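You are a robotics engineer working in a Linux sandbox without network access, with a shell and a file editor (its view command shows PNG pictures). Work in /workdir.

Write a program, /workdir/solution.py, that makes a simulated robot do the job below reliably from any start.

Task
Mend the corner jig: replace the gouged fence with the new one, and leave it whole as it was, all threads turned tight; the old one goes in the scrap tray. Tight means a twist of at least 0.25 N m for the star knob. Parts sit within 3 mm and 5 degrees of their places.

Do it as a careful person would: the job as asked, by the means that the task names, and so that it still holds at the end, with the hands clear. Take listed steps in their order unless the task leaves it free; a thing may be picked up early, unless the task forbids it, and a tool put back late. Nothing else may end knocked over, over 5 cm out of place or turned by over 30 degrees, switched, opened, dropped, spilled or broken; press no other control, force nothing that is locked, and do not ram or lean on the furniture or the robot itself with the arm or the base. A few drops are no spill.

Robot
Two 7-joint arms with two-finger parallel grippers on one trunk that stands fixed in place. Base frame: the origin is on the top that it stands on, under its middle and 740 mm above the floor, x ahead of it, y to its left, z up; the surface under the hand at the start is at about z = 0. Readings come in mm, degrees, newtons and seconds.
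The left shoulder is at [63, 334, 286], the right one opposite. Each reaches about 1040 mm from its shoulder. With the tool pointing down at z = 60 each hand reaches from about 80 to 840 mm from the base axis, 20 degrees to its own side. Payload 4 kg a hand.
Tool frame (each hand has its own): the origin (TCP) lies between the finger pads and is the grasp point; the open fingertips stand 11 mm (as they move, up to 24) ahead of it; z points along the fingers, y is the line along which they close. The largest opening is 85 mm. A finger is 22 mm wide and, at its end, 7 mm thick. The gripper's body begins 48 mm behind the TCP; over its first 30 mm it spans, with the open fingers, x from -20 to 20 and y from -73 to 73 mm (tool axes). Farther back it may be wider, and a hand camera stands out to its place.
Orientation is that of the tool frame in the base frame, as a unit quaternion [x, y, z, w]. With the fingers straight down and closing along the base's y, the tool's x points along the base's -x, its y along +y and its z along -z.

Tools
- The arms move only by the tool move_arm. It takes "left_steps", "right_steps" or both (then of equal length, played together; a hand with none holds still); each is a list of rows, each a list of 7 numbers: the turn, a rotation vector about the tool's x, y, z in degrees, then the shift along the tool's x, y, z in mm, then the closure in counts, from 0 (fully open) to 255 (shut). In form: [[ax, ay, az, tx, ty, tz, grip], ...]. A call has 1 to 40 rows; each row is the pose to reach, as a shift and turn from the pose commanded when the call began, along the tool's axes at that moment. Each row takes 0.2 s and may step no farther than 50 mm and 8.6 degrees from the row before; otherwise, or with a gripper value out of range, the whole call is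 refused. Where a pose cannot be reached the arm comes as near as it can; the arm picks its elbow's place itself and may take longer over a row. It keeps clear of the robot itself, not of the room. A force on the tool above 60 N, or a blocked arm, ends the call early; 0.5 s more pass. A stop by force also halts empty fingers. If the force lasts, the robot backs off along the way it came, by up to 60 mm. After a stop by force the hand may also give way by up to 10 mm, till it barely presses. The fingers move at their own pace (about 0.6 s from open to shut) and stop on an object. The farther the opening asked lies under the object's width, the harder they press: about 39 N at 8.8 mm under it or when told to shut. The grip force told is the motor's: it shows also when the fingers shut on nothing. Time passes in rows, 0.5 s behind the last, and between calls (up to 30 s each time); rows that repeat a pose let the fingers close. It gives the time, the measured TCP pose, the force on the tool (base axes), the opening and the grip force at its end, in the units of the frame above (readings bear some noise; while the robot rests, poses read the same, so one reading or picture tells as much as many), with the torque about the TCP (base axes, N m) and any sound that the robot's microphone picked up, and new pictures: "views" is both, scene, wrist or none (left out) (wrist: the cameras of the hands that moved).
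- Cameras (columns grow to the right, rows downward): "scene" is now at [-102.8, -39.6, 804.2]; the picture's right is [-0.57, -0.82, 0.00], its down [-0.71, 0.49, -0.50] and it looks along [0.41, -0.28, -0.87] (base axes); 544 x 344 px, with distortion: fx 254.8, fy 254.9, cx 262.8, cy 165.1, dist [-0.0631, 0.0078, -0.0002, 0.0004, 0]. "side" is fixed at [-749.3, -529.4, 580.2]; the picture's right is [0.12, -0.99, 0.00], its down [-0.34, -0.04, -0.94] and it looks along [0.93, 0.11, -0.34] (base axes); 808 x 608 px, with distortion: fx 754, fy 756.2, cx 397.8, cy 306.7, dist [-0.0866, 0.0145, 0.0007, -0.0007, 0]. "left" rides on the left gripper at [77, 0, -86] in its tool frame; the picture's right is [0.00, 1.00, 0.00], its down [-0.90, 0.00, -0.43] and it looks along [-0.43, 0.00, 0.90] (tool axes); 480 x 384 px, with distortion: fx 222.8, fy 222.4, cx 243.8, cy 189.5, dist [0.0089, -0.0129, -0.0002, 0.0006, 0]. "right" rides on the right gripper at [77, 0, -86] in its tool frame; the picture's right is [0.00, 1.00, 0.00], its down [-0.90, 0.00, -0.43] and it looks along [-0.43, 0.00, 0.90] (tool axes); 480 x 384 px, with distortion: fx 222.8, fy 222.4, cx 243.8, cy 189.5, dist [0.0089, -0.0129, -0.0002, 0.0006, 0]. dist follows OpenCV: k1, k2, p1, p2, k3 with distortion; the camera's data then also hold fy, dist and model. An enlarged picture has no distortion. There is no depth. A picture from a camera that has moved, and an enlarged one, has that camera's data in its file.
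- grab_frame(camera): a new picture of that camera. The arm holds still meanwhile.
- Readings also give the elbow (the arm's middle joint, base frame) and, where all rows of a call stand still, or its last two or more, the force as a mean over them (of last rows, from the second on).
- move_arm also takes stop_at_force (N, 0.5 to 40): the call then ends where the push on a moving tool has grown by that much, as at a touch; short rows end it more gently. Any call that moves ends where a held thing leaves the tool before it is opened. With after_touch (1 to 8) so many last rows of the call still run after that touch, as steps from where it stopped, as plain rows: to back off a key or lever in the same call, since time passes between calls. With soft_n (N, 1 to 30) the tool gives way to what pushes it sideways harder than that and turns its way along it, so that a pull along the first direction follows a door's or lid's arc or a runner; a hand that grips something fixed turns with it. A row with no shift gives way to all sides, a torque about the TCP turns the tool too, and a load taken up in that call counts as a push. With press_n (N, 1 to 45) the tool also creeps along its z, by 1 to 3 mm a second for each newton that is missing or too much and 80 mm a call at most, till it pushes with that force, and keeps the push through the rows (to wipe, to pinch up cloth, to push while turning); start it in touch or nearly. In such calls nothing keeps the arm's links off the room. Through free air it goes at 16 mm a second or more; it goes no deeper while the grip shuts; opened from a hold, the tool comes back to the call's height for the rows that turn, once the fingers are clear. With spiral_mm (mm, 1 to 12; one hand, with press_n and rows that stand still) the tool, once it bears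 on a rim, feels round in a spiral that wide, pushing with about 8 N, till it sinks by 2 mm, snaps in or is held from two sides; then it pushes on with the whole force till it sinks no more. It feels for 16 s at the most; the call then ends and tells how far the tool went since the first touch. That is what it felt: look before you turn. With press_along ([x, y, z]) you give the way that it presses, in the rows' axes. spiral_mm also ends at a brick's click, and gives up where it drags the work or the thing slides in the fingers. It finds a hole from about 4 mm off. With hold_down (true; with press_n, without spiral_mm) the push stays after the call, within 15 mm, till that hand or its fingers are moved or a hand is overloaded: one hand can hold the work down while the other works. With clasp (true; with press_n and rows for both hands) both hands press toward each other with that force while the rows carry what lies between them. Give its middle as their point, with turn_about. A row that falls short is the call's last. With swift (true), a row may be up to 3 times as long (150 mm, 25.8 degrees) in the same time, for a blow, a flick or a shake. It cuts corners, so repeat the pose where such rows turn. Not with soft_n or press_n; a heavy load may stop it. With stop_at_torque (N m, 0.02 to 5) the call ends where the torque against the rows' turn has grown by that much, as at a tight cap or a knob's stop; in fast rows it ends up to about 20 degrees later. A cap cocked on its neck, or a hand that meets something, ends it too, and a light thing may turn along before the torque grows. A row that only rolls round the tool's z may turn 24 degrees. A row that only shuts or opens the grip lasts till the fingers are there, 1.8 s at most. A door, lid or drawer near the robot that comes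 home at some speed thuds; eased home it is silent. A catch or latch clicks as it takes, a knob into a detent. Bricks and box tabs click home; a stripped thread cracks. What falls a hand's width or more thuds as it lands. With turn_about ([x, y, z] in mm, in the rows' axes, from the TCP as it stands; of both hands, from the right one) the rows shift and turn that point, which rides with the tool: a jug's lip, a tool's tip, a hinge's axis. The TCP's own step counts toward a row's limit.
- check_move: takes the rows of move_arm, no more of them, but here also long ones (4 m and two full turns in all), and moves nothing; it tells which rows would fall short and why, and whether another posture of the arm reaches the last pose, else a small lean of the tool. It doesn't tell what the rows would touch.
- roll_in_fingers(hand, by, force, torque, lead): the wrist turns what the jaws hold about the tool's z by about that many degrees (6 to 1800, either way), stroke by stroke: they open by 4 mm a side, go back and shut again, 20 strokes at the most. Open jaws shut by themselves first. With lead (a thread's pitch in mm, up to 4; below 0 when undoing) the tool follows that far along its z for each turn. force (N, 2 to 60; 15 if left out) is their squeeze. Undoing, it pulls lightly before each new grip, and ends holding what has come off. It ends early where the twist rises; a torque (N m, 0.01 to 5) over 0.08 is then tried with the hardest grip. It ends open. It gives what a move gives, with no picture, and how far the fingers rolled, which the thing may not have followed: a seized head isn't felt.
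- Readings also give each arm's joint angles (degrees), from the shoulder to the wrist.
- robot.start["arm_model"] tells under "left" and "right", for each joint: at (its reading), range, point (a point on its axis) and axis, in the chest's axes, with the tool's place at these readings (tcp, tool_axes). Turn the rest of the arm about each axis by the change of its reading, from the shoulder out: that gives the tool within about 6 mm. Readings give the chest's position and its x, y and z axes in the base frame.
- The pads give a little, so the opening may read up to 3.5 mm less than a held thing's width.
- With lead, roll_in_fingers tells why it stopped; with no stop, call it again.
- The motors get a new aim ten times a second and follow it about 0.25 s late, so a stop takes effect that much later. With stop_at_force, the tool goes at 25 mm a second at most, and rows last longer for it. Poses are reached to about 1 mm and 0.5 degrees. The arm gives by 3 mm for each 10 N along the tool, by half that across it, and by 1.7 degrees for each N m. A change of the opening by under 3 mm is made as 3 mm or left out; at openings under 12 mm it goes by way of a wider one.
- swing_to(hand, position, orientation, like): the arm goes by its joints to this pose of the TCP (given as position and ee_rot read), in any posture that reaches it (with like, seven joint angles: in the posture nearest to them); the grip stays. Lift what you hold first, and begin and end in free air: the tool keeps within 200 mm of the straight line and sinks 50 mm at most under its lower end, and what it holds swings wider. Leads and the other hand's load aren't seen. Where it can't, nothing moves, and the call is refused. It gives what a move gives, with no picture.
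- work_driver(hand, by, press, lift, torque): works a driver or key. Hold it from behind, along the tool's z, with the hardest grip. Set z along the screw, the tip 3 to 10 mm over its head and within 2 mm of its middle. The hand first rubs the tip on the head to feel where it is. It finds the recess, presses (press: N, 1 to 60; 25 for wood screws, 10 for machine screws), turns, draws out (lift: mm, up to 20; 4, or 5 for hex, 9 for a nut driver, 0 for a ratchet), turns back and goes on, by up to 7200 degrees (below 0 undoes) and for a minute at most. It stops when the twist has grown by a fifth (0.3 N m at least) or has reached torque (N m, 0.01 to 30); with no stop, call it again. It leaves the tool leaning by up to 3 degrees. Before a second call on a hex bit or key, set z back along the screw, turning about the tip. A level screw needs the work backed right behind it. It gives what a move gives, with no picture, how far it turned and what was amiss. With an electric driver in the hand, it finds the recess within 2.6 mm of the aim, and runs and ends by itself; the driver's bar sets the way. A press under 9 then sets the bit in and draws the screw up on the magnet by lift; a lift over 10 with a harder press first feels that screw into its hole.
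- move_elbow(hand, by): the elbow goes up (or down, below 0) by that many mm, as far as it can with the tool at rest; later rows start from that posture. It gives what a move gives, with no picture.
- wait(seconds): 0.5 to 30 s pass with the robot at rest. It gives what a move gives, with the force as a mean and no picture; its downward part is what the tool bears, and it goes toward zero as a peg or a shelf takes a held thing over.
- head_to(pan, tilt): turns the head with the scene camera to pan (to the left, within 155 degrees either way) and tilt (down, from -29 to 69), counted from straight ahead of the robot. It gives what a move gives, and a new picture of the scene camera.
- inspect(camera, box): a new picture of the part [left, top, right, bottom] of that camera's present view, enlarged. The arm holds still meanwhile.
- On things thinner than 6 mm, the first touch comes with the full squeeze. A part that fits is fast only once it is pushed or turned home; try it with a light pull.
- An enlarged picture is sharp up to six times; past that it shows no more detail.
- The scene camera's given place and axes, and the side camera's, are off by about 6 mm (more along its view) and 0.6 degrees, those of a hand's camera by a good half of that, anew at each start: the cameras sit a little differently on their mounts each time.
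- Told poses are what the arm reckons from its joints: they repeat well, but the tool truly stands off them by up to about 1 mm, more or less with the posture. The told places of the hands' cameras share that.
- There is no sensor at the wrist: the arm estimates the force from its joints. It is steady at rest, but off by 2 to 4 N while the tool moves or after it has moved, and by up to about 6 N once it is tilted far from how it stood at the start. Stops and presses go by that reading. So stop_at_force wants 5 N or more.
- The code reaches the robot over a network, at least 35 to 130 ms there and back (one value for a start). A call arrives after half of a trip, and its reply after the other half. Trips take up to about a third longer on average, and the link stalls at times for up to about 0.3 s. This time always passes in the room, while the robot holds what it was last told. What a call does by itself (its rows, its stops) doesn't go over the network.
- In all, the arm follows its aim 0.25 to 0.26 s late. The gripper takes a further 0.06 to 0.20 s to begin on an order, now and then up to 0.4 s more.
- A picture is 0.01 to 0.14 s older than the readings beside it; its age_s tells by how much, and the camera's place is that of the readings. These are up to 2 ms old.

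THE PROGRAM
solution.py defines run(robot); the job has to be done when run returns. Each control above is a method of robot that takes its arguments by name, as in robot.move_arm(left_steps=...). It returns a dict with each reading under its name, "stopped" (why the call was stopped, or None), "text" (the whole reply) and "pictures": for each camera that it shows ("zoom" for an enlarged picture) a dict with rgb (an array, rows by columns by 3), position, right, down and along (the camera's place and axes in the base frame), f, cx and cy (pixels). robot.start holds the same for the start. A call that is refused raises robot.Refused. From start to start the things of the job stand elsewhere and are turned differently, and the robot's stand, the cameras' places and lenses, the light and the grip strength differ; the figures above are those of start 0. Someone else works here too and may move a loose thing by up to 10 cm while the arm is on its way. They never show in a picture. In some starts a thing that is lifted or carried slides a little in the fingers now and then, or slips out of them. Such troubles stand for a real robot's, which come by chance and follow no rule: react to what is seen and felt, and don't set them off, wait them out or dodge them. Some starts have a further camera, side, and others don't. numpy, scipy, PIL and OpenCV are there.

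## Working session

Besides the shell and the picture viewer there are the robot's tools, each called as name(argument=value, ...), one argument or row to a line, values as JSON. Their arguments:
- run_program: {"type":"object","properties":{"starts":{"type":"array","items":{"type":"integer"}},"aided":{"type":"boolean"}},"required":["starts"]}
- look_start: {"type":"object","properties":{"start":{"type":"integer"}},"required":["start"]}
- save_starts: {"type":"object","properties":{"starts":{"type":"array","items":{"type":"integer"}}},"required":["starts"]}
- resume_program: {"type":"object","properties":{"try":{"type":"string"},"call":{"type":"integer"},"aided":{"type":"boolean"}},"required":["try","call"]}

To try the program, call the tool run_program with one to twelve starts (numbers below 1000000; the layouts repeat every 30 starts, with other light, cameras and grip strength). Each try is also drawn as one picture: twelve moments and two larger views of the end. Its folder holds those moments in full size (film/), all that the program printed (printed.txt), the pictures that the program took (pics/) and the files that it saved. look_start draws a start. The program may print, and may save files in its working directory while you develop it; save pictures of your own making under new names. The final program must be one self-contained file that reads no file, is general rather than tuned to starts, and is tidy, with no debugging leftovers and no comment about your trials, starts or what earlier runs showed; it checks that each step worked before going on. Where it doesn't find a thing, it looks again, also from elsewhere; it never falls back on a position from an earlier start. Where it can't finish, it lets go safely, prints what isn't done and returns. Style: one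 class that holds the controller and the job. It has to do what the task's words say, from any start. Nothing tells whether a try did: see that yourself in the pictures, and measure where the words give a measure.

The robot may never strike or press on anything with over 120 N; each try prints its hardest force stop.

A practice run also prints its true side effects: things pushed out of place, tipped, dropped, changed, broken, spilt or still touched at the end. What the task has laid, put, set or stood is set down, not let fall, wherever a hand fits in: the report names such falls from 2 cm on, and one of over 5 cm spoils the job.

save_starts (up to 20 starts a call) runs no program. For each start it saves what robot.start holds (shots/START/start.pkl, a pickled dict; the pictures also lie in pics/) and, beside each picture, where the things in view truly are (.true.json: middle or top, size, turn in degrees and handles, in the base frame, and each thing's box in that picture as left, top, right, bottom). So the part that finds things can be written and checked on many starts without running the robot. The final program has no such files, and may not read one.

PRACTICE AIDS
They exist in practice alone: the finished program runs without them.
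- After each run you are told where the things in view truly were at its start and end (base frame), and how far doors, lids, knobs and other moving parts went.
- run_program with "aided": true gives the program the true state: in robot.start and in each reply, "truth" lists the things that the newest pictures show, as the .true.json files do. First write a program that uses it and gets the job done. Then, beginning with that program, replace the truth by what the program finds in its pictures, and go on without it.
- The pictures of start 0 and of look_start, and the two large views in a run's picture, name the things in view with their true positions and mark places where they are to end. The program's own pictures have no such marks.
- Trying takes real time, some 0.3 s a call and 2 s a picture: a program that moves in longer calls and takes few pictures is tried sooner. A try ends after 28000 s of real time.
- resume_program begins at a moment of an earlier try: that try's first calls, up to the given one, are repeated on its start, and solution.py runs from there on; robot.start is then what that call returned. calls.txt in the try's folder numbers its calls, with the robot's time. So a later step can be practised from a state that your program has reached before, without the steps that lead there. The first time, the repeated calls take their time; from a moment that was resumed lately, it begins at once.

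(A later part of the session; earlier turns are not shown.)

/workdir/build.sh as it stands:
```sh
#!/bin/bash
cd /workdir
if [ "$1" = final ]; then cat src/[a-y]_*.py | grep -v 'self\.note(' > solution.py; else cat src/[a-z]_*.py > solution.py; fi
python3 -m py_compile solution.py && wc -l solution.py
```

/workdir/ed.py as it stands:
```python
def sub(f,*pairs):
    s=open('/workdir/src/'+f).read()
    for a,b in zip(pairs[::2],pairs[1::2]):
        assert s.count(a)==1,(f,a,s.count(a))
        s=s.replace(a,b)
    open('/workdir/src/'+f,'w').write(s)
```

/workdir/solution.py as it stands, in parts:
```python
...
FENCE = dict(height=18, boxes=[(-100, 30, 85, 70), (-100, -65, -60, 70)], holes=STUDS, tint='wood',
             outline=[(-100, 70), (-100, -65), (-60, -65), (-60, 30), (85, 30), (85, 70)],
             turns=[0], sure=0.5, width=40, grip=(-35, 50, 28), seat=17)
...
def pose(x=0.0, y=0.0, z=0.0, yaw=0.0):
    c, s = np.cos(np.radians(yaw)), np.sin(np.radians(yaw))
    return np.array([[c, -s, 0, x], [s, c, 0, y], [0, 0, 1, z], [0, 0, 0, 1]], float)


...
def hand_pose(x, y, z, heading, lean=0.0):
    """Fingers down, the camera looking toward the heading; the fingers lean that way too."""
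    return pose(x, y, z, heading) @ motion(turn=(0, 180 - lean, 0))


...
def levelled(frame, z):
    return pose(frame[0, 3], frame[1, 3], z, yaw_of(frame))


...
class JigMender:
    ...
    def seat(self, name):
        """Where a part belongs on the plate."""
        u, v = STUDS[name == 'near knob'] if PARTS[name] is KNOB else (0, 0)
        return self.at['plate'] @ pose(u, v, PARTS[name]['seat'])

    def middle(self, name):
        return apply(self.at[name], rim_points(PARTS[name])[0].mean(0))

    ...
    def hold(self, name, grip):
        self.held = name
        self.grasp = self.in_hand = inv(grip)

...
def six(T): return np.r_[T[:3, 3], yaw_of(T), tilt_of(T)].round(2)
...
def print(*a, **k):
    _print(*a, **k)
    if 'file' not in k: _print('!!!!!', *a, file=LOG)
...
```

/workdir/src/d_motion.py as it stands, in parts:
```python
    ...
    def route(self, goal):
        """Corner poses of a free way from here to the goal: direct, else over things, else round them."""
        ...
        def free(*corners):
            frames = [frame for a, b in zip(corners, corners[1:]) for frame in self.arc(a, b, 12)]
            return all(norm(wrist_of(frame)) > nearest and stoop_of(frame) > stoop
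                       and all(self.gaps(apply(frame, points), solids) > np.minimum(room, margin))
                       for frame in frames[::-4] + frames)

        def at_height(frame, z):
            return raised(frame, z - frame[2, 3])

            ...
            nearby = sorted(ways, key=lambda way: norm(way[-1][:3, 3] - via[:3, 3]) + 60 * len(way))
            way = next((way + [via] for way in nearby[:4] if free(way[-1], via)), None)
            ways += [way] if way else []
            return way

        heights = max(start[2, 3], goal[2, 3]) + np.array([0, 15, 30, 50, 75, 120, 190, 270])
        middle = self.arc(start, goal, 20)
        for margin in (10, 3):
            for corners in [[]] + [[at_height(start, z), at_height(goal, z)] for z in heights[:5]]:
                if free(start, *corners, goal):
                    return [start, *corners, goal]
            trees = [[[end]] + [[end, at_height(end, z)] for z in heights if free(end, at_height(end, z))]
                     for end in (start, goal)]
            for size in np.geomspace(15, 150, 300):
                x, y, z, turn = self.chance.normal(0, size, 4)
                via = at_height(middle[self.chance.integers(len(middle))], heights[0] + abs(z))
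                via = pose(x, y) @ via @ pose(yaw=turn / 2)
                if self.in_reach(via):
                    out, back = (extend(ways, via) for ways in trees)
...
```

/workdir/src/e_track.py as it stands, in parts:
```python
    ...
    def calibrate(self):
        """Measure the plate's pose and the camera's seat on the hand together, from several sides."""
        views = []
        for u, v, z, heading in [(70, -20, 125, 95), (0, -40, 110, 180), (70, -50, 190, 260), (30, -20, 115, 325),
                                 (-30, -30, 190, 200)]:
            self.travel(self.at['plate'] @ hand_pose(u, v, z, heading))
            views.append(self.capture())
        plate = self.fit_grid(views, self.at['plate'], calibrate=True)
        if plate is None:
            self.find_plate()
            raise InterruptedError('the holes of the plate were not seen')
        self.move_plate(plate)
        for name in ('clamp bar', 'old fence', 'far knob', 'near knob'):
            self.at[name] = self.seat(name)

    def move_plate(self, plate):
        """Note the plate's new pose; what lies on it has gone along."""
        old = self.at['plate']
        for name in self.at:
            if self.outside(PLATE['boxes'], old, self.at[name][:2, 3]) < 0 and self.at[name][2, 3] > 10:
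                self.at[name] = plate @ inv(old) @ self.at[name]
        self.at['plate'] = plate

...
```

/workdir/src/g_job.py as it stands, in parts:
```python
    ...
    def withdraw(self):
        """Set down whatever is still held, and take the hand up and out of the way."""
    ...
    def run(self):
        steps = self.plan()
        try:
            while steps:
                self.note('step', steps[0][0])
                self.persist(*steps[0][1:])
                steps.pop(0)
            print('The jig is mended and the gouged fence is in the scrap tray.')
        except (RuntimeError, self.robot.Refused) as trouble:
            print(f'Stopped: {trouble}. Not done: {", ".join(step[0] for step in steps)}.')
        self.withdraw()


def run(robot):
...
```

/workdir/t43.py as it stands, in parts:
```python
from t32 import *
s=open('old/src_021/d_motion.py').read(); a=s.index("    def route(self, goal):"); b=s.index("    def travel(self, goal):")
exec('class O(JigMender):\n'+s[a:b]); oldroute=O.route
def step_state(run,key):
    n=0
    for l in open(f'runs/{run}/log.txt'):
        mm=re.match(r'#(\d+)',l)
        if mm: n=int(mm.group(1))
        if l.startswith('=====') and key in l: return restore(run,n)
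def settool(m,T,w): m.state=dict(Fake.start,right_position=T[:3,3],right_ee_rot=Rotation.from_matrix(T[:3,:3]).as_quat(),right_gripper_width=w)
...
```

```bash
cd /workdir; for d in runs/01[2-9]_* runs/02[012]_*; do [ -f $d/log.txt ] && grep -B8 "slipped out" $d/log.txt | grep -E "^#|slipped" | grep -B2 slipped | grep -v "^--" | sed -E 's/ F \[.*\] w/ w/; s/J \[[^]]*\]//' | cut -c1-175 | sed "s|^|${d#runs/} |"; done | head -70
```

```text
012_start1 #66 t476 move 1x [  0.   0.   0.   0.   0.   0. 255.]  -> [ 372.3 -318.9   60.5] h135.8 l0.3 w 24.0  
012_start1 #67 t477 move 2x [  0.   -0.    0.   -0.1  -0.  -29.  255. ] {'stop_at_force': 20} -> [ 372.6 -319.    80.7] h135.8 l0.3 w 0.0  stopped in row 2 (right hand): the held thing l
012_start1 !!!!! the clamp bar slipped out of the fingers; trying again
013_start1 #148 t620 move 3x [  0.    0.   -0.   -0.1  -0.1 -44.  255. ] {'stop_at_force': 14} -> [ 249.9 -515.3   70.6] h-80.2 l0.2 w 24.0  
013_start1 #149 t624 move 20x [  0.1   0.3 130.5 149.2 145.7 -22.  255. ]  -> [ 358.4 -375.    92.2] h168.1 l0.1 w 0.0  stopped in row 18 (right hand): the held thing left the tool; the 
013_start1 !!!!! the clamp bar slipped out of the fingers; trying again
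013_start4 #88 t521 move 1x [  0.   0.   0.   0.   0.   0. 255.]  -> [ 372.  -328.8   45.3] h135.5 l0.3 w 40.0  
013_start4 #89 t523 move 3x [ -0.   -0.    0.   -0.    0.2 -45.  255. ] {'stop_at_force': 14} -> [ 372.1 -328.6   90.2] h135.4 l0.1 w 0.0  stopped in row 3 (right hand): the held thing l
013_start4 !!!!! the old fence slipped out of the fingers; trying again
013_start4 #107 t556 move 14x [ -3.5   0.8   0.1 292.2 -11.7  -9.6 255. ]  -> [ 586.3 -522.6   91.8] h135.5 l0.5 w 0.0  stopped in row 13 (right hand): the held thing left the tool; the 
013_start4 !!!!! the old fence slipped out of the fingers; trying again
013_start4 #126 t588 move 4x [ -2.4   1.8  -1.9  71.6  12.3  50.1 255. ]  -> [ 574.3 -512.4   73.3] h135.0 l44.6 w 0.0  stopped in row 4 (right hand): the held thing left the tool; the c
013_start4 !!!!! the old fence slipped out of the fingers; trying again
013_start8 #110 t558 move 1x [  0.   0.   0.   0.   0.   0. 255.]  -> [ 294.  -266.2   29.3] h-127.6 l11.7 w 40.0  
013_start8 #111 t560 move 3x [ -0.    0.   -0.   -8.9   0.1 -43.1 255. ] {'stop_at_force': 14} -> [ 294.5 -266.3   61.3] h-127.6 l11.5 w 8.0  stopped in row 3 (right hand): the held thin
013_start8 !!!!! the new fence slipped out of the fingers; trying again
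017_start13 #280 t444 move 1x [ -0.    0.3  -0.3  -0.5  -0.2  -2.7 255. ] {'stop_at_force': 14} -> [ 442.6 -398.3   46.8] h135.8 l0.3 w 40.0  
017_start13 #281 t446 move 3x [  0.   -0.3   0.1   0.   -0.1 -43.2 255. ] {'stop_at_force': 14} -> [ 442.9 -398.    76.1] h136.0 l0.3 w 0.0  stopped in row 2 (right hand): the held thing 
017_start13 !!!!! the old fence slipped out of the fingers; trying again
017_start13 #313 t498 move 3x [  0.   -0.    0.   -9.    0.1 -43.1 255. ] {'stop_at_force': 14} -> [ 221.6 -212.6   74. ] h179.9 l11.8 w 40.0  
017_start13 #314 t501 move 6x [  -6.    -0.1  -29.5  -53.1 -125.2   10.8  255. ]  -> [167.5 -86.   74.2] h-149.9 l12.3 w 4.1  stopped in row 6 (right hand): the held thing left the tool; 
017_start13 !!!!! the new fence slipped out of the fingers; trying again
017_start7 #288 t453 move 1x [ -0.2   0.1   0.1  -0.9   0.2  -3.  255. ] {'stop_at_force': 14} -> [ 442.9 -399.9   47.6] h135.2 l0.3 w 40.1  
017_start7 #289 t455 move 3x [  0.2  -0.2  -0.   -0.5   0.3 -42.4 255. ] {'stop_at_force': 14} -> [ 441.6 -399.4   90.6] h135.2 l0.6 w 0.0  stopped in row 3 (right hand): the held thing 
017_start7 !!!!! the old fence slipped out of the fingers; trying again
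018_start0 #330 t497 move 1x [  0.   0.   0.   0.   0.   0. 255.]  -> [ 249.4 -508.3   26.4] h-80.3 l0.4 w 23.9  
018_start0 #331 t498 move 3x [ -0.    0.   -0.   -0.3   0.  -44.  255. ] {'stop_at_force': 14} -> [ 249.8 -508.1   46.5] h-80.3 l0.4 w 0.0  stopped in row 2 (right hand): the held thing 
018_start0 !!!!! the clamp bar slipped out of the fingers; trying again
018_start1 #249 t381 move 2x [ -0.1   0.    0.1  -0.3   0.3 -24.8 255. ] {'stop_at_force': 14} -> [ 372.5 -317.8   89.3] h135.5 l0.1 w 24.0  
018_start1 #250 t384 move 20x [  -0.1   -0.1 -130.8   50.7  202.4   -0.4  255. ]  -> [ 357.4 -375.2   88.9] h169.8 l0.2 w 0.0  stopped in row 7 (right hand): the held thing left the tool
018_start1 !!!!! the clamp bar slipped out of the fingers; trying again
018_start8 #266 t408 move 3x [ -0.1  -0.1  -0.   -0.3  -0.5 -42.5 255. ] {'stop_at_force': 14} -> [ 444.4 -396.8   90.3] h134.9 l0.0 w 40.0  
018_start8 #267 t410 move 14x [ -0.   -0.    0.1 292.7 -11.   18.3 255. ]  -> [ 624.8 -551.2   90.1] h135.0 l0.2 w 0.0  stopped in row 11 (right hand): the held thing left the tool; the 
018_start8 !!!!! the old fence slipped out of the fingers; trying again
021_start2 #247 t383 move 1x [ -0.1   0.   -0.2  -0.3   0.   -2.7 255. ] {'stop_at_force': 14} -> [ 372.9 -317.6   64.5] h135.3 l0.3 w 23.9  
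021_start2 #248 t385 move 2x [ -0.3  -0.   -0.2  -0.2  -0.2 -37.  255. ] {'stop_at_force': 14} -> [ 373.2 -316.8  102.4] h135.8 l0.3 w 14.8  
021_start2 !!!!! the clamp bar slipped out of the fingers; trying again
022_start24 #260 t404 move 1x [  0.3  -0.2   0.1  -0.4  -0.2  -3.  255. ] {'stop_at_force': 14} -> [ 371.9 -329.3   47.8] h135.4 l0.5 w 40.0  
022_start24 #261 t405 move 3x [  0.2   0.4   0.2  -1.    0.2 -55.2 255. ] {'stop_at_force': 14} -> [ 371.4 -328.8   72. ] h134.8 l0.3 w 0.0  stopped in row 2 (right hand): the held thing 
022_start24 !!!!! the old fence slipped out of the fingers; trying again
022_start24 #312 t486 move 3x [  0.    0.    0.    0.1  -0.2 -44.  255. ] {'stop_at_force': 14} -> [254.4 -68.9  72.4] h120.2 l0.3 w 40.0  
022_start24 #313 t490 move 18x [ -0.3  -0.1 -15.  283.8  29.4 -30.3 255. ]  -> [ 370.9 -329.9  103.1] h135.0 l0.3 w 0.0  stopped in row 17 (right hand): the held thing left the tool; the 
022_start24 !!!!! the new fence slipped out of the fingers; trying again
```

```bash
cd /workdir && python3 - <<'EOF'
from ed import sub
sub('d_motion.py','''            for corners in [[]] + [[at_height(start, z), at_height(goal, z)] for z in heights[:5]]:
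                if free(start, *corners, goal):
''','''            for corners in [[]] + [[at_height(start, z), at_height(descent, z)]
                                   for z in heights[:5] for descent in (middle[len(middle) * 2 // 3], goal)]:
                if free(start, *corners, goal):
''')
sub('g_job.py','''{", ".join(step[0] for step in steps)}.')
        self.withdraw()
''','''{", ".join(step[0] for step in steps)}.')
        finally:
            self.withdraw()
''')
EOF
cat > t46.py <<'EOF'
from t43 import *
for run in ['022_start23','021_start5','021_start22']:
    m=step_state(run,'scrap the'); g=hand_pose(*FENCE['grip'],180); m.hold('old fence',g); m.opening=0
    settool(m,levelled(m.seat('old fence'),75)@g,40)
    print([six(x) for x in m.route(levelled(m.at['tray']@pose(7.5,-10),44)@g)])
EOF
python3 t46.py; ./build.sh final; python3 -m pyflakes solution.py 2>&1 | head; awk 'length>120{print FILENAME":"NR": "length}' solution.py; grep -n "find_plate()\|knob_grips\|robot_solids\|CARRY_HEIGHT" solution.py | head -30
```

```text
[array([ 371.57, -327.8 ,  103.  ,  135.11,  180.  ]), array([ 371.57, -327.8 ,  103.  ,  135.11,  180.  ]), array([ 579.17, -522.05,  103.  ,  135.  ,  180.  ]), array([ 579.17, -522.05,   72.  ,  135.  ,  180.  ])]
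[array([ 405.35, -363.89,  103.  ,  135.21,  180.  ]), array([ 405.35, -363.89,  103.  ,  135.21,  180.  ]), array([ 621.63, -563.36,  103.  ,  134.78,  180.  ]), array([ 621.63, -563.36,   72.  ,  134.78,  180.  ])]
[array([ 442.65, -398.42,  103.  ,  135.18,  180.  ]), array([ 442.65, -398.42,  103.  ,  135.18,  180.  ]), array([ 661.27, -593.99,  103.  ,  135.62,  180.  ]), array([ 661.27, -593.99,   72.  ,  135.62,  180.  ])]
1225 solution.py
python3.13: No module named pyflakes
39:CARRY_HEIGHT = 44
141:def robot_solids():
553:        solids = robot_solids() + [solid(apply(self.tool('left'), lattice((-90, -115, -400), (140, 115, 50))))]
720:            self.find_plate()
834:    def knob_grips(self, frame, twist):
841:        grips = self.knob_grips(self.at[name], twist) if part is KNOB else self.grips(part)
894:        lifts = [raised(start, max(CARRY_HEIGHT - underside.min(), 15))]
922:        self.travel(raised(place @ inv(self.in_hand), CARRY_HEIGHT - place[2, 3]))
933:            self.rise(CARRY_HEIGHT - (self.tool() @ self.in_hand)[2, 3])
972:            for grip in self.knob_grips(place, twist_of(self.tool())):
1069:                self.find_plate()
1108:            self.find_plate()
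```

```bash
cd /workdir && python3 - <<'EOF'
from ed import sub
sub('d_motion.py','''            for corners in [[]] + [[at_height(start, z), at_height(descent, z)]
                                   for z in heights[:5] for descent in (middle[len(middle) * 2 // 3], goal)]:
''','''            for corners in [[]] + [[at_height(start, z), at_height(goal, z)] for z in heights[:5]]:
''')
sub('e_track.py','''                self.move_plate(plate)
                return view
''','''                self.move_plate(plate)
                return
''')
EOF
./build.sh final; cat > lint.py <<'EOF'
import ast,sys,re
src=open('solution.py').read(); t=ast.parse(src)
names=[n.name for n in ast.walk(t) if isinstance(n,(ast.FunctionDef,))]+[x.id for n in t.body if isinstance(n,ast.Assign) for tg in n.targets for x in ast.walk(tg) if isinstance(x,ast.Name)]+[a.asname or a.name for n in t.body if isinstance(n,(ast.Import,ast.ImportFrom)) for a in n.names]
for n in names:
    if len(re.findall(r'\b'+n+r'\b',src))<2: print('unused',n)
for f in ast.walk(t):
    if isinstance(f,ast.FunctionDef):
        st={x.id for x in ast.walk(f) if isinstance(x,ast.Name) and isinstance(x.ctx,ast.Store)}|{a.arg for a in f.args.args}
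        ld={x.id for x in ast.walk(f) if isinstance(x,ast.Name) and isinstance(x.ctx,ast.Load)}
        if st-ld-{'_','self'}: print(f.name,st-ld-{'_','self'})
for a in set(re.findall(r'self\.(\w+) = ',src)):
    if len(re.findall(r'self\.'+a+r'\b(?! = )',src))<1: print('attr',a)
EOF
python3 lint.py; grep -n "#" solution.py; ./build.sh
```

```text
1224 solution.py
unused tilt_of
unused __init__
214:    # ---------------------------------------------------------------- pictures
222:        logs = np.log(soft + 4) - np.log(1 - (soft / 260) ** 6) / 6  # the second term undoes the highlights' roll-off
306:    # ---------------------------------------------------------------- finding things
362:        if part is KNOB:  # its sides look like its top, so its outline is taken: the upper or the lower rim
378:        if part is KNOB:  # it is glossy, and may look lighter than what lies behind it
485:    # ---------------------------------------------------------------- moving
672:    # ---------------------------------------------------------------- keeping track of things
810:    # ---------------------------------------------------------------- picking and placing
980:    # ---------------------------------------------------------------- the steps of the job
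1298 solution.py
```

run_program(
  starts=[61,43,46,66,68,53,60,69,64,67,54,71],
  aided=true,
)

```text
start 61: the program ran to its end; ended at 880 s after 519 calls; force stops 0; side effects: none; picture: runs/024_start61/film.png
truly, at the start (base frame, mm): new fence middle [138.0, -199.0, 9.0], turned -60.0 degrees; clamp bar middle [356.0, -367.0, 40.0], turned -45.0 degrees; star knob middle [434.0, -379.0, 59.0], turned -45.0 degrees; star knob middle [278.0, -347.0, 59.0], turned -45.0 degrees; gouged fence middle [358.0, -381.0, 26.0], turned -45.0 degrees; scrap tray top [573.0, -572.0, 4.0], turned -45.0 degrees; jig leaflet middle [450.0, -163.0, 133.0], turned -43.0 degrees; jig plate middle [361.0, -388.0, 26.0], turned -45.0 degrees; scrap tray middle [573.0, -572.0, 18.0], turned -45.0 degrees
truly, at the end (base frame, mm): new fence middle [357.0, -380.0, 26.0], turned -45.0 degrees; clamp bar middle [356.0, -366.0, 40.0], turned -45.0 degrees; star knob middle [434.0, -378.0, 59.0], turned 55.0 degrees; star knob middle [277.0, -347.0, 59.0], turned 68.0 degrees; gouged fence middle [570.0, -578.0, 13.0], turned -45.0 degrees; scrap tray top [573.0, -572.0, 4.0], turned -45.0 degrees; jig plate middle [361.0, -387.0, 26.0], turned -45.0 degrees; jig leaflet middle [450.0, -163.0, 133.0], turned -43.0 degrees; scrap tray middle [573.0, -572.0, 18.0], turned -45.0 degrees
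the new fence had to be laid down for a better grip; trying again
The jig is mended and the gouged fence is in the scrap tray.

start 43: the program ran to its end; ended at 859 s after 521 calls; force stops 0; side effects: none; picture: runs/024_start43/film.png
truly, at the start (base frame, mm): new fence middle [189.0, -164.0, 9.0], turned 180.0 degrees; clamp bar middle [427.0, -437.0, 40.0], turned -45.0 degrees; star knob middle [505.0, -450.0, 59.0], turned -45.0 degrees; star knob middle [349.0, -418.0, 59.0], turned -45.0 degrees; gouged fence middle [428.0, -452.0, 26.0], turned -45.0 degrees; scrap tray top [644.0, -643.0, 4.0], turned -45.0 degrees; jig plate middle [432.0, -459.0, 26.0], turned -45.0 degrees; jig leaflet middle [642.0, -329.0, 133.0], turned -44.0 degrees; scrap tray middle [644.0, -643.0, 18.0], turned -45.0 degrees
truly, at the end (base frame, mm): new fence middle [429.0, -452.0, 26.0], turned -44.0 degrees; clamp bar middle [426.0, -438.0, 40.0], turned -45.0 degrees; star knob middle [505.0, -450.0, 59.0], turned 111.0 degrees; star knob middle [348.0, -419.0, 59.0], turned 108.0 degrees; gouged fence middle [642.0, -651.0, 13.0], turned -45.0 degrees; scrap tray top [644.0, -643.0, 4.0], turned -45.0 degrees; jig plate middle [432.0, -459.0, 26.0], turned -45.0 degrees; jig leaflet middle [642.0, -329.0, 133.0], turned -44.0 degrees; scrap tray middle [644.0, -643.0, 18.0], turned -45.0 degrees
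the new fence had to be laid down for a better grip; trying again
The jig is mended and the gouged fence is in the scrap tray.

start 46: the program ran to its end; ended at 890 s after 529 calls; force stops 0; side effects: none; picture: runs/024_start46/film.png
truly, at the start (base frame, mm): new fence middle [199.0, -142.0, 9.0], turned 152.0 degrees; clamp bar middle [356.0, -367.0, 40.0], turned -45.0 degrees; star knob middle [434.0, -379.0, 59.0], turned -45.0 degrees; star knob middle [278.0, -347.0, 59.0], turned -45.0 degrees; gouged fence middle [358.0, -381.0, 26.0], turned -45.0 degrees; scrap tray top [573.0, -572.0, 4.0], turned -45.0 degrees; jig leaflet middle [561.0, -141.0, 133.0], turned -43.0 degrees; jig plate middle [361.0, -388.0, 26.0], turned -45.0 degrees; scrap tray middle [573.0, -572.0, 18.0], turned -45.0 degrees
truly, at the end (base frame, mm): new fence middle [357.0, -382.0, 26.0], turned -44.0 degrees; clamp bar middle [355.0, -367.0, 40.0], turned -44.0 degrees; star knob middle [433.0, -378.0, 59.0], turned 54.0 degrees; star knob middle [276.0, -349.0, 59.0], turned 50.0 degrees; gouged fence middle [575.0, -584.0, 13.0], turned -44.0 degrees; scrap tray top [573.0, -572.0, 4.0], turned -45.0 degrees; jig plate middle [360.0, -389.0, 26.0], turned -44.0 degrees; jig leaflet middle [561.0, -141.0, 133.0], turned -43.0 degrees; scrap tray middle [573.0, -572.0, 18.0], turned -45.0 degrees
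the new fence had to be laid down for a better grip; trying again
The jig is mended and the gouged fence is in the scrap tray.

start 66: the program ran to its end; ended at 933 s after 543 calls; force stops 0; side effects: none; picture: runs/024_start66/film.png
truly, at the start (base frame, mm): new fence middle [166.0, -113.0, 9.0], turned -154.0 degrees; clamp bar middle [356.0, -367.0, 40.0], turned -45.0 degrees; star knob middle [434.0, -379.0, 59.0], turned -45.0 degrees; star knob middle [278.0, -347.0, 59.0], turned -45.0 degrees; gouged fence middle [358.0, -381.0, 26.0], turned -45.0 degrees; scrap tray top [573.0, -572.0, 4.0], turned -45.0 degrees; jig leaflet middle [583.0, -192.0, 133.0], turned -51.0 degrees; scrap tray middle [573.0, -572.0, 18.0], turned -45.0 degrees; jig plate middle [361.0, -388.0, 26.0], turned -45.0 degrees
truly, at the end (base frame, mm): new fence middle [358.0, -382.0, 26.0], turned -45.0 degrees; clamp bar middle [356.0, -367.0, 40.0], turned -45.0 degrees; star knob middle [434.0, -379.0, 59.0], turned 58.0 degrees; star knob middle [277.0, -348.0, 59.0], turned 63.0 degrees; gouged fence middle [572.0, -579.0, 13.0], turned -45.0 degrees; scrap tray top [573.0, -572.0, 4.0], turned -45.0 degrees; jig plate middle [361.0, -389.0, 26.0], turned -45.0 degrees; jig leaflet middle [583.0, -192.0, 133.0], turned -51.0 degrees; scrap tray middle [573.0, -572.0, 18.0], turned -45.0 degrees
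the new fence had to be laid down for a better grip; trying again
The jig is mended and the gouged fence is in the scrap tray.

start 68: the program ran to its end; ended at 927 s after 561 calls; force stops 0; side effects: none; picture: runs/024_start68/film.png
truly, at the start (base frame, mm): new fence middle [260.0, -311.0, 9.0], turned -119.0 degrees; clamp bar middle [427.0, -437.0, 40.0], turned -45.0 degrees; star knob middle [505.0, -450.0, 59.0], turned -45.0 degrees; star knob middle [349.0, -418.0, 59.0], turned -45.0 degrees; gouged fence middle [428.0, -452.0, 26.0], turned -45.0 degrees; scrap tray top [644.0, -643.0, 4.0], turned -45.0 degrees; jig leaflet middle [561.0, -191.0, 133.0], turned -53.0 degrees; jig plate middle [432.0, -459.0, 26.0], turned -45.0 degrees; scrap tray middle [644.0, -643.0, 18.0], turned -45.0 degrees
truly, at the end (base frame, mm): new fence middle [427.0, -452.0, 26.0], turned -44.0 degrees; clamp bar middle [426.0, -438.0, 40.0], turned -44.0 degrees; star knob middle [504.0, -449.0, 59.0], turned 111.0 degrees; star knob middle [347.0, -420.0, 59.0], turned 110.0 degrees; gouged fence middle [637.0, -644.0, 13.0], turned -45.0 degrees; scrap tray top [644.0, -643.0, 4.0], turned -45.0 degrees; jig plate middle [431.0, -459.0, 26.0], turned -44.0 degrees; jig leaflet middle [561.0, -191.0, 133.0], turned -53.0 degrees; scrap tray middle [644.0, -643.0, 18.0], turned -45.0 degrees
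the old fence slipped out of the fingers; trying again
the new fence has been moved; trying again
the new fence had to be laid down for a better grip; trying again
The jig is mended and the gouged fence is in the scrap tray.

start 53: the program ran to its end; ended at 863 s after 510 calls; force stops 0; side effects: none; picture: runs/024_start53/film.png
truly, at the start (base frame, mm): new fence middle [126.0, -113.0, 9.0], turned -97.0 degrees; clamp bar middle [356.0, -367.0, 40.0], turned -45.0 degrees; star knob middle [434.0, -379.0, 59.0], turned -45.0 degrees; star knob middle [278.0, -347.0, 59.0], turned -45.0 degrees; gouged fence middle [358.0, -381.0, 26.0], turned -45.0 degrees; scrap tray top [573.0, -572.0, 4.0], turned -45.0 degrees; jig leaflet middle [553.0, -225.0, 133.0], turned -40.0 degrees; scrap tray middle [573.0, -572.0, 18.0], turned -45.0 degrees; jig plate middle [361.0, -388.0, 26.0], turned -45.0 degrees
truly, at the end (base frame, mm): new fence middle [357.0, -381.0, 26.0], turned -45.0 degrees; clamp bar middle [355.0, -366.0, 40.0], turned -45.0 degrees; star knob middle [433.0, -378.0, 59.0], turned 56.0 degrees; star knob middle [277.0, -347.0, 59.0], turned 72.0 degrees; gouged fence middle [574.0, -580.0, 13.0], turned -45.0 degrees; scrap tray top [573.0, -572.0, 4.0], turned -45.0 degrees; jig plate middle [361.0, -388.0, 26.0], turned -45.0 degrees; jig leaflet middle [553.0, -225.0, 133.0], turned -40.0 degrees; scrap tray middle [573.0, -572.0, 18.0], turned -45.0 degrees
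the new fence had to be laid down for a better grip; trying again
The jig is mended and the gouged fence is in the scrap tray.

start 60: the program ran to its end; ended at 859 s after 523 calls; force stops 0; side effects: none; picture: runs/024_start60/film.png
truly, at the start (base frame, mm): new fence middle [188.0, -196.0, 9.0], turned 3.0 degrees; clamp bar middle [356.0, -367.0, 40.0], turned -45.0 degrees; star knob middle [434.0, -379.0, 59.0], turned -45.0 degrees; star knob middle [278.0, -347.0, 59.0], turned -45.0 degrees; gouged fence middle [358.0, -381.0, 26.0], turned -45.0 degrees; scrap tray top [573.0, -572.0, 4.0], turned -45.0 degrees; scrap tray middle [573.0, -572.0, 18.0], turned -45.0 degrees; jig plate middle [361.0, -388.0, 26.0], turned -45.0 degrees; jig leaflet middle [641.0, -261.0, 133.0], turned -29.0 degrees
truly, at the end (base frame, mm): new fence middle [357.0, -382.0, 26.0], turned -45.0 degrees; clamp bar middle [356.0, -367.0, 40.0], turned -45.0 degrees; star knob middle [433.0, -380.0, 59.0], turned 55.0 degrees; star knob middle [277.0, -349.0, 59.0], turned 69.0 degrees; gouged fence middle [572.0, -580.0, 13.0], turned -45.0 degrees; scrap tray top [573.0, -572.0, 4.0], turned -45.0 degrees; jig plate middle [361.0, -389.0, 26.0], turned -45.0 degrees; jig leaflet middle [641.0, -261.0, 133.0], turned -29.0 degrees; scrap tray middle [573.0, -572.0, 18.0], turned -45.0 degrees
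the new fence had to be laid down for a better grip; trying again
The jig is mended and the gouged fence is in the scrap tray.

start 69: the program ran to its end; ended at 942 s after 549 calls; force stops 0; side effects: none; picture: runs/024_start69/film.png
truly, at the start (base frame, mm): new fence middle [188.0, -246.0, 9.0], turned 144.0 degrees; clamp bar middle [356.0, -367.0, 40.0], turned -45.0 degrees; star knob middle [434.0, -379.0, 59.0], turned -45.0 degrees; star knob middle [278.0, -347.0, 59.0], turned -45.0 degrees; gouged fence middle [358.0, -381.0, 26.0], turned -45.0 degrees; scrap tray top [573.0, -572.0, 4.0], turned -45.0 degrees; scrap tray middle [573.0, -572.0, 18.0], turned -45.0 degrees; jig leaflet middle [561.0, -158.0, 133.0], turned -45.0 degrees; jig plate middle [361.0, -388.0, 26.0], turned -45.0 degrees
truly, at the end (base frame, mm): new fence middle [357.0, -381.0, 26.0], turned -44.0 degrees; clamp bar middle [355.0, -366.0, 40.0], turned -44.0 degrees; star knob middle [434.0, -377.0, 59.0], turned 175.0 degrees; star knob middle [277.0, -348.0, 59.0], turned 58.0 degrees; gouged fence middle [567.0, -577.0, 13.0], turned -45.0 degrees; scrap tray top [573.0, -572.0, 4.0], turned -45.0 degrees; jig plate middle [361.0, -388.0, 26.0], turned -44.0 degrees; jig leaflet middle [561.0, -158.0, 133.0], turned -45.0 degrees; scrap tray middle [573.0, -572.0, 18.0], turned -45.0 degrees
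the new fence had to be laid down for a better grip; trying again
The jig is mended and the gouged fence is in the scrap tray.

start 64: the program ran to its end; ended at 911 s after 540 calls; force stops 0; side effects: none; picture: runs/024_start64/film.png
truly, at the start (base frame, mm): new fence middle [184.0, -208.0, 9.0], turned -146.0 degrees; clamp bar middle [356.0, -367.0, 40.0], turned -45.0 degrees; star knob middle [434.0, -379.0, 59.0], turned -45.0 degrees; star knob middle [278.0, -347.0, 59.0], turned -45.0 degrees; gouged fence middle [358.0, -381.0, 26.0], turned -45.0 degrees; scrap tray top [573.0, -572.0, 4.0], turned -45.0 degrees; jig leaflet middle [585.0, -199.0, 133.0], turned -55.0 degrees; scrap tray middle [573.0, -572.0, 18.0], turned -45.0 degrees; jig plate middle [361.0, -388.0, 26.0], turned -45.0 degrees
truly, at the end (base frame, mm): new fence middle [358.0, -382.0, 26.0], turned -45.0 degrees; clamp bar middle [356.0, -368.0, 40.0], turned -45.0 degrees; star knob middle [435.0, -379.0, 59.0], turned 180.0 degrees; star knob middle [278.0, -348.0, 59.0], turned 117.0 degrees; gouged fence middle [568.0, -576.0, 13.0], turned -45.0 degrees; scrap tray top [573.0, -572.0, 4.0], turned -45.0 degrees; jig plate middle [362.0, -389.0, 26.0], turned -45.0 degrees; jig leaflet middle [585.0, -199.0, 133.0], turned -55.0 degrees; scrap tray middle [573.0, -572.0, 18.0], turned -45.0 degrees
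the new fence had to be laid down for a better grip; trying again
The jig is mended and the gouged fence is in the scrap tray.

start 67: the program ran to its end; ended at 928 s after 560 calls; force stops 0; side effects: none; picture: runs/024_start67/film.png
truly, at the start (base frame, mm): new fence middle [194.0, -172.0, 9.0], turned -67.0 degrees; clamp bar middle [427.0, -437.0, 40.0], turned -45.0 degrees; star knob middle [505.0, -450.0, 59.0], turned -45.0 degrees; star knob middle [349.0, -418.0, 59.0], turned -45.0 degrees; gouged fence middle [428.0, -452.0, 26.0], turned -45.0 degrees; scrap tray top [644.0, -643.0, 4.0], turned -45.0 degrees; jig plate middle [432.0, -459.0, 26.0], turned -45.0 degrees; jig leaflet middle [677.0, -314.0, 133.0], turned -38.0 degrees; scrap tray middle [644.0, -643.0, 18.0], turned -45.0 degrees
truly, at the end (base frame, mm): new fence middle [428.0, -452.0, 26.0], turned -45.0 degrees; clamp bar middle [427.0, -437.0, 40.0], turned -45.0 degrees; star knob middle [504.0, -449.0, 59.0], turned 111.0 degrees; star knob middle [348.0, -418.0, 59.0], turned 109.0 degrees; gouged fence middle [644.0, -651.0, 13.0], turned -45.0 degrees; scrap tray top [644.0, -643.0, 4.0], turned -45.0 degrees; jig plate middle [432.0, -459.0, 26.0], turned -45.0 degrees; jig leaflet middle [677.0, -314.0, 133.0], turned -38.0 degrees; scrap tray middle [644.0, -643.0, 18.0], turned -45.0 degrees
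the old fence slipped out of the fingers; trying again
the new fence slipped out of the fingers; trying again
the clamp bar slipped out of the fingers; trying again
The jig is mended and the gouged fence is in the scrap tray.

start 54: the program ran to its end; ended at 944 s after 565 calls; force stops 0; side effects: none; picture: runs/024_start54/film.png
truly, at the start (base frame, mm): new fence middle [172.0, -211.0, 9.0], turned -146.0 degrees; clamp bar middle [356.0, -367.0, 40.0], turned -45.0 degrees; star knob middle [434.0, -379.0, 59.0], turned -45.0 degrees; star knob middle [278.0, -347.0, 59.0], turned -45.0 degrees; gouged fence middle [358.0, -381.0, 26.0], turned -45.0 degrees; scrap tray top [573.0, -572.0, 4.0], turned -45.0 degrees; scrap tray middle [573.0, -572.0, 18.0], turned -45.0 degrees; jig plate middle [361.0, -388.0, 26.0], turned -45.0 degrees; jig leaflet middle [633.0, -282.0, 133.0], turned -52.0 degrees
truly, at the end (base frame, mm): new fence middle [359.0, -381.0, 26.0], turned -45.0 degrees; clamp bar middle [357.0, -367.0, 40.0], turned -45.0 degrees; star knob middle [435.0, -379.0, 59.0], turned 55.0 degrees; star knob middle [279.0, -348.0, 59.0], turned 68.0 degrees; gouged fence middle [570.0, -577.0, 13.0], turned -45.0 degrees; scrap tray top [573.0, -572.0, 4.0], turned -45.0 degrees; jig plate middle [362.0, -388.0, 26.0], turned -45.0 degrees; jig leaflet middle [633.0, -282.0, 133.0], turned -52.0 degrees; scrap tray middle [573.0, -572.0, 18.0], turned -45.0 degrees
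the new fence had to be laid down for a better grip; trying again
the new fence slipped out of the fingers; trying again
the new fence slipped out of the fingers; trying again
The jig is mended and the gouged fence is in the scrap tray.

start 71: the program ran to its end; ended at 876 s after 540 calls; force stops 0; side effects: none; picture: runs/024_start71/film.png
truly, at the start (base frame, mm): new fence middle [226.0, -198.0, 9.0], turned 153.0 degrees; clamp bar middle [356.0, -367.0, 40.0], turned -45.0 degrees; star knob middle [434.0, -379.0, 59.0], turned -45.0 degrees; star knob middle [278.0, -347.0, 59.0], turned -45.0 degrees; gouged fence middle [358.0, -381.0, 26.0], turned -45.0 degrees; scrap tray top [573.0, -572.0, 4.0], turned -45.0 degrees; jig leaflet middle [595.0, -174.0, 133.0], turned -52.0 degrees; scrap tray middle [573.0, -572.0, 18.0], turned -45.0 degrees; jig plate middle [361.0, -388.0, 26.0], turned -45.0 degrees
truly, at the end (base frame, mm): new fence middle [357.0, -381.0, 26.0], turned -43.0 degrees; clamp bar middle [354.0, -367.0, 40.0], turned -43.0 degrees; star knob middle [433.0, -377.0, 59.0], turned -180.0 degrees; star knob middle [276.0, -350.0, 59.0], turned 55.0 degrees; gouged fence middle [565.0, -573.0, 13.0], turned -45.0 degrees; scrap tray top [573.0, -572.0, 4.0], turned -45.0 degrees; jig plate middle [361.0, -388.0, 26.0], turned -43.0 degrees; jig leaflet middle [595.0, -174.0, 133.0], turned -52.0 degrees; scrap tray middle [573.0, -572.0, 18.0], turned -45.0 degrees
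the new fence had to be laid down for a better grip; trying again
The jig is mended and the gouged fence is in the scrap tray.
```

```bash
cd /workdir; cp -r src old/src_024; for r in 024_start71 024_start68 024_start46; do echo $r; awk '/^=====/{step=$0} /^#/{last=substr($0,1,95)} /TRUTH jig plate/{ k=$4 $5 $7; if (k!=p) print step, "|", last, "|", $4,$5,$7; p=k}' runs/$r/log.txt | cut -c7-170; done
```

```text
024_start71
clear the way | #1 t5 move    -> [ 437.3 -612.3  285. ] h-0.0 l0.0 F [0.0, 0.0, 0.0] w 85.3 J [ -28   23   14   | [(361.0, -388.0, -45.0,
take off the near knob | #150 t233 move 3x [  0.    0.    0.    0.    0.   -3.3 255. ]  -> [ 277.4 -347.8   82.8] h-44.0 | [(360.0, -388.0, -45.0,
take off the near knob | #162 t251 move 3x [  0.    0.    0.    0.    0.   -3.3 255. ]  -> [ 275.7 -347.4   82.8] h-44.4 | [(360.0, -388.0, -44.0,
take off the near knob | #174 t271 move 3x [  0.    0.    0.    0.    0.   -3.3 255. ]  -> [ 275.6 -347.6   84. ] h-44.3 | [(360.0, -389.0, -44.0,
take off the near knob | #186 t291 move 3x [  0.    0.    0.    0.    0.   -3.3 255. ]  -> [ 275.8 -347.    84.3] h-44.2 | [(360.0, -388.0, -45.0,
take off the near knob | #187 t292 move 1x [  0.   0.   0.   0.   0.   3. 255.]  -> [ 275.8 -347.1   84.3] h-44.2 l0.2 F | [(360.0, -388.0, -44.0,
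take off the near knob | #193 t301 move 1x [  0.   0.   0.   0.   0.   3. 255.]  -> [ 275.7 -347.7   84.6] h-44.3 l0.1 F | [(360.0, -389.0, -44.0,
take off the near knob | #204 t320 move 3x [  0.    0.    0.    0.    0.   -3.3 255. ]  -> [ 275.7 -347.5   85.3] h-44.2 | [(360.0, -388.0, -44.0,
take off the near knob | #205 t321 move 1x [  0.   0.   0.   0.   0.   3. 255.]  -> [ 275.6 -347.6   84.9] h-44.3 l0.3 F | [(360.0, -389.0, -44.0,
take off the near knob | #216 t339 move 3x [  0.    0.    0.    0.    0.   -3.3 255. ]  -> [ 276.  -347.6   85.7] h-44.0 | [(361.0, -389.0, -44.0,
take off the near knob | #217 t340 move 1x [  0.   0.   0.   0.   0.   3. 255.]  -> [ 275.9 -347.7   85.3] h-44.2 l0.5 F | [(360.0, -389.0, -44.0,
tighten the near knob | #379 t588 move 3x [  0.    0.    0.    0.    0.   -5.2 255. ]  -> [ 275.6 -349.9   88.7] h125.7 | [(360.0, -390.0, -44.0,
tighten the near knob | #380 t589 move 1x [  0.   0.   0.   0.   0.   3. 255.]  -> [ 275.5 -349.9   88.5] h125.8 l0.1 F | [(360.0, -389.0, -44.0,
tighten the far knob | #511 t827 move 1x [  0.   0.   0.   0.   0.   0. 255.]  -> [ 432.9 -377.9   84.3] h-53.7 l0.5 F | [(360.0, -388.0, -43.0,
tighten the far knob | #523 t849 move 1x [  0.   0.   0.   0.   0.   0. 255.]  -> [ 433.4 -377.5   82.6] h-53.6 l0.3 F | [(361.0, -388.0, -43.0,
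024_start68
clear the way | #1 t5 move    -> [ 420.3 -624.5  283. ] h-0.0 l0.1 F [-0.1, 0.0, 0.1] w 85.1 J [ -31   23   13  | [(432.0, -459.0, -45.0,
take off the near knob | #145 t235 move 1x [  0.   0.   0.   0.   0.   0. 255.]  -> [ 348.5 -418.4   83.3] h135.5 l0.4 F | [(432.0, -458.0, -45.0,
take off the near knob | #201 t322 move 3x [  0.    0.    0.    0.    0.   -3.3 255. ]  -> [ 347.7 -417.9   86.2] h-104. | [(431.0, -458.0, -44.0,
take off the near knob | #205 t327 move 1x [  0.   0.   0.   0.   0.   0. 255.]  -> [ 347.2 -418.9   86.1] h135.4 l0.2 F | [(431.0, -459.0, -44.0,
024_start46
clear the way | #1 t5 move    -> [ 394.3 -526.4  308. ] h-0.2 l0.4 F [0.1, 0.3, 0.1] w 85.1 J [  -8   12   29   | [(361.0, -388.0, -45.0,
take off the far knob | #59 t96 move 1x [  0.   0.   0.   0.   0.   0. 255.]  -> [ 434.1 -378.2   84.1] h-164.9 l0.4 F  | [(361.0, -387.0, -45.0,
take off the far knob | #89 t142 move 1x [  0.   0.   0.   0.   0.   0. 255.]  -> [ 434.2 -377.8   85.9] h-164.7 l0.3 F | [(361.0, -387.0, -44.0,
take off the far knob | #97 t155 move 3x [  0.    0.    0.    0.    0.   -3.3 255. ]  -> [ 434.4 -378.3   86.1] h-44.4  | [(361.0, -387.0, -45.0,
take off the far knob | #101 t160 move 1x [  0.   0.   0.   0.   0.   0. 255.]  -> [ 433.7 -377.8   86.5] h-164.8 l0.3  | [(361.0, -387.0, -44.0,
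take off the far knob | #103 t164 move 3x [  0.    0.    0.    0.    0.   -3.3 255. ]  -> [ 434.4 -379.1   86.4] h-44.7 | [(361.0, -388.0, -45.0,
take off the far knob | #113 t180 move 1x [  0.   0.   0.   0.   0.   0. 255.]  -> [ 433.7 -378.3   87.1] h-164.9 l0.3  | [(361.0, -387.0, -45.0,
take off the far knob | #119 t189 move 1x [  0.   0.   0.   0.   0.   0. 255.]  -> [ 433.9 -378.1   87.1] h-164.9 l0.4  | [(361.0, -387.0, -44.0,
take off the near knob | #138 t218 move 1x [  0.   0.   0.   0.   0.   0. 255.]  -> [ 277.2 -347.2   81.9] h-164.0 l0.3  | [(361.0, -387.0, -45.0,
take off the near knob | #140 t222 move 3x [  0.    0.    0.    0.    0.   -3.3 255. ]  -> [ 277.3 -347.9   82.6] h-44.3 | [(361.0, -387.0, -44.0,
take off the near knob | #144 t228 move 1x [  0.   0.   0.   0.   0.   0. 255.]  -> [ 277.9 -347.1   82.3] h-164.3 l0.1  | [(361.0, -387.0, -45.0,
take off the near knob | #145 t230 move 9x [  -0.   -0. -120.    0.    0.   -0.  255.]  -> [ 276.6 -346.8   82.3] h-44.0 | [(361.0, -387.0, -44.0,
take off the near knob | #158 t252 move 3x [  0.    0.    0.    0.    0.   -3.3 255. ]  -> [ 276.4 -348.2   85.3] h-44.3 | [(361.0, -388.0, -44.0,
take off the near knob | #164 t261 move 3x [  0.    0.    0.    0.    0.   -3.3 255. ]  -> [ 276.5 -347.5   83.8] h-43.9 | [(361.0, -387.0, -44.0,
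take off the near knob | #176 t280 move 3x [  0.    0.    0.    0.    0.   -3.3 255. ]  -> [ 276.3 -347.8   84.2] h-44.0 | [(361.0, -388.0, -44.0,
take off the near knob | #182 t290 move 3x [  0.    0.    0.    0.    0.   -3.3 255. ]  -> [ 277.  -347.1   84.5] h-44.0 | [(361.0, -387.0, -44.0,
take off the near knob | #188 t300 move 3x [  0.    0.    0.    0.    0.   -3.3 255. ]  -> [ 276.6 -348.1   84.3] h-44.2 | [(361.0, -388.0, -44.0,
take off the near knob | #194 t310 move 3x [  0.    0.    0.    0.    0.   -3.3 255. ]  -> [ 277.  -347.2   85.1] h-43.9 | [(361.0, -387.0, -44.0,
take off the near knob | #200 t320 move 3x [  0.    0.    0.    0.    0.   -3.3 255. ]  -> [ 276.6 -347.9   85.8] h-43.9 | [(361.0, -388.0, -44.0,
take off the near knob | #206 t330 move 3x [  0.    0.    0.    0.    0.   -3.3 255. ]  -> [ 276.8 -347.3   86.2] h-44.2 | [(361.0, -387.0, -45.0,
take off the near knob | #207 t331 move 1x [  0.   0.   0.   0.   0.   3. 255.]  -> [ 276.7 -347.5   85.7] h-44.3 l0.1 F | [(361.0, -387.0, -44.0,
take off the near knob | #219 t349 move 1x [  0.   0.   0.   0.   0.   3. 255.]  -> [ 276.6 -347.7   85.8] h-44.0 l0.1 F | [(361.0, -388.0, -44.0,
tighten the near knob | #390 t630 move 1x [  0.   0.   0.   0.   0.   0. 255.]  -> [ 276.1 -349.8   85.6] h-54.1 l0.3 F | [(360.0, -388.0, -44.0,
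tighten the near knob | #422 t691 move 1x [  0.   0.   0.   0.   0.   0. 255.]  -> [ 275.7 -349.9   82.8] h-53.9 l0.5 F | [(360.0, -389.0, -44.0,
tighten the near knob | #424 t695 move 1x [  0.   0.   0.   0.   0.   0. 106.]  -> [ 275.6 -349.8   82.5] h-174.4 l0.5  | [(360.0, -388.0, -44.0,
tighten the near knob | #426 t698 move 1x [  0.   0.   0.   0.   0.   0. 255.]  -> [ 276.1 -350.1   83.3] h-53.8 l0.5 F | [(360.0, -389.0, -44.0,
tighten the near knob | #427 t701 move 9x [  0.   0. 120.   0.   0.  -0. 255.] {'stop_at_torque': 0.4} -> [ 275.6 -349. | [(360.0, -388.0, -44.0,
tighten the near knob | #430 t706 move 1x [  0.   0.   0.   0.   0.   0. 255.]  -> [ 275.7 -350.2   83.3] h-53.9 l0.3 F | [(360.0, -389.0, -44.0,
```

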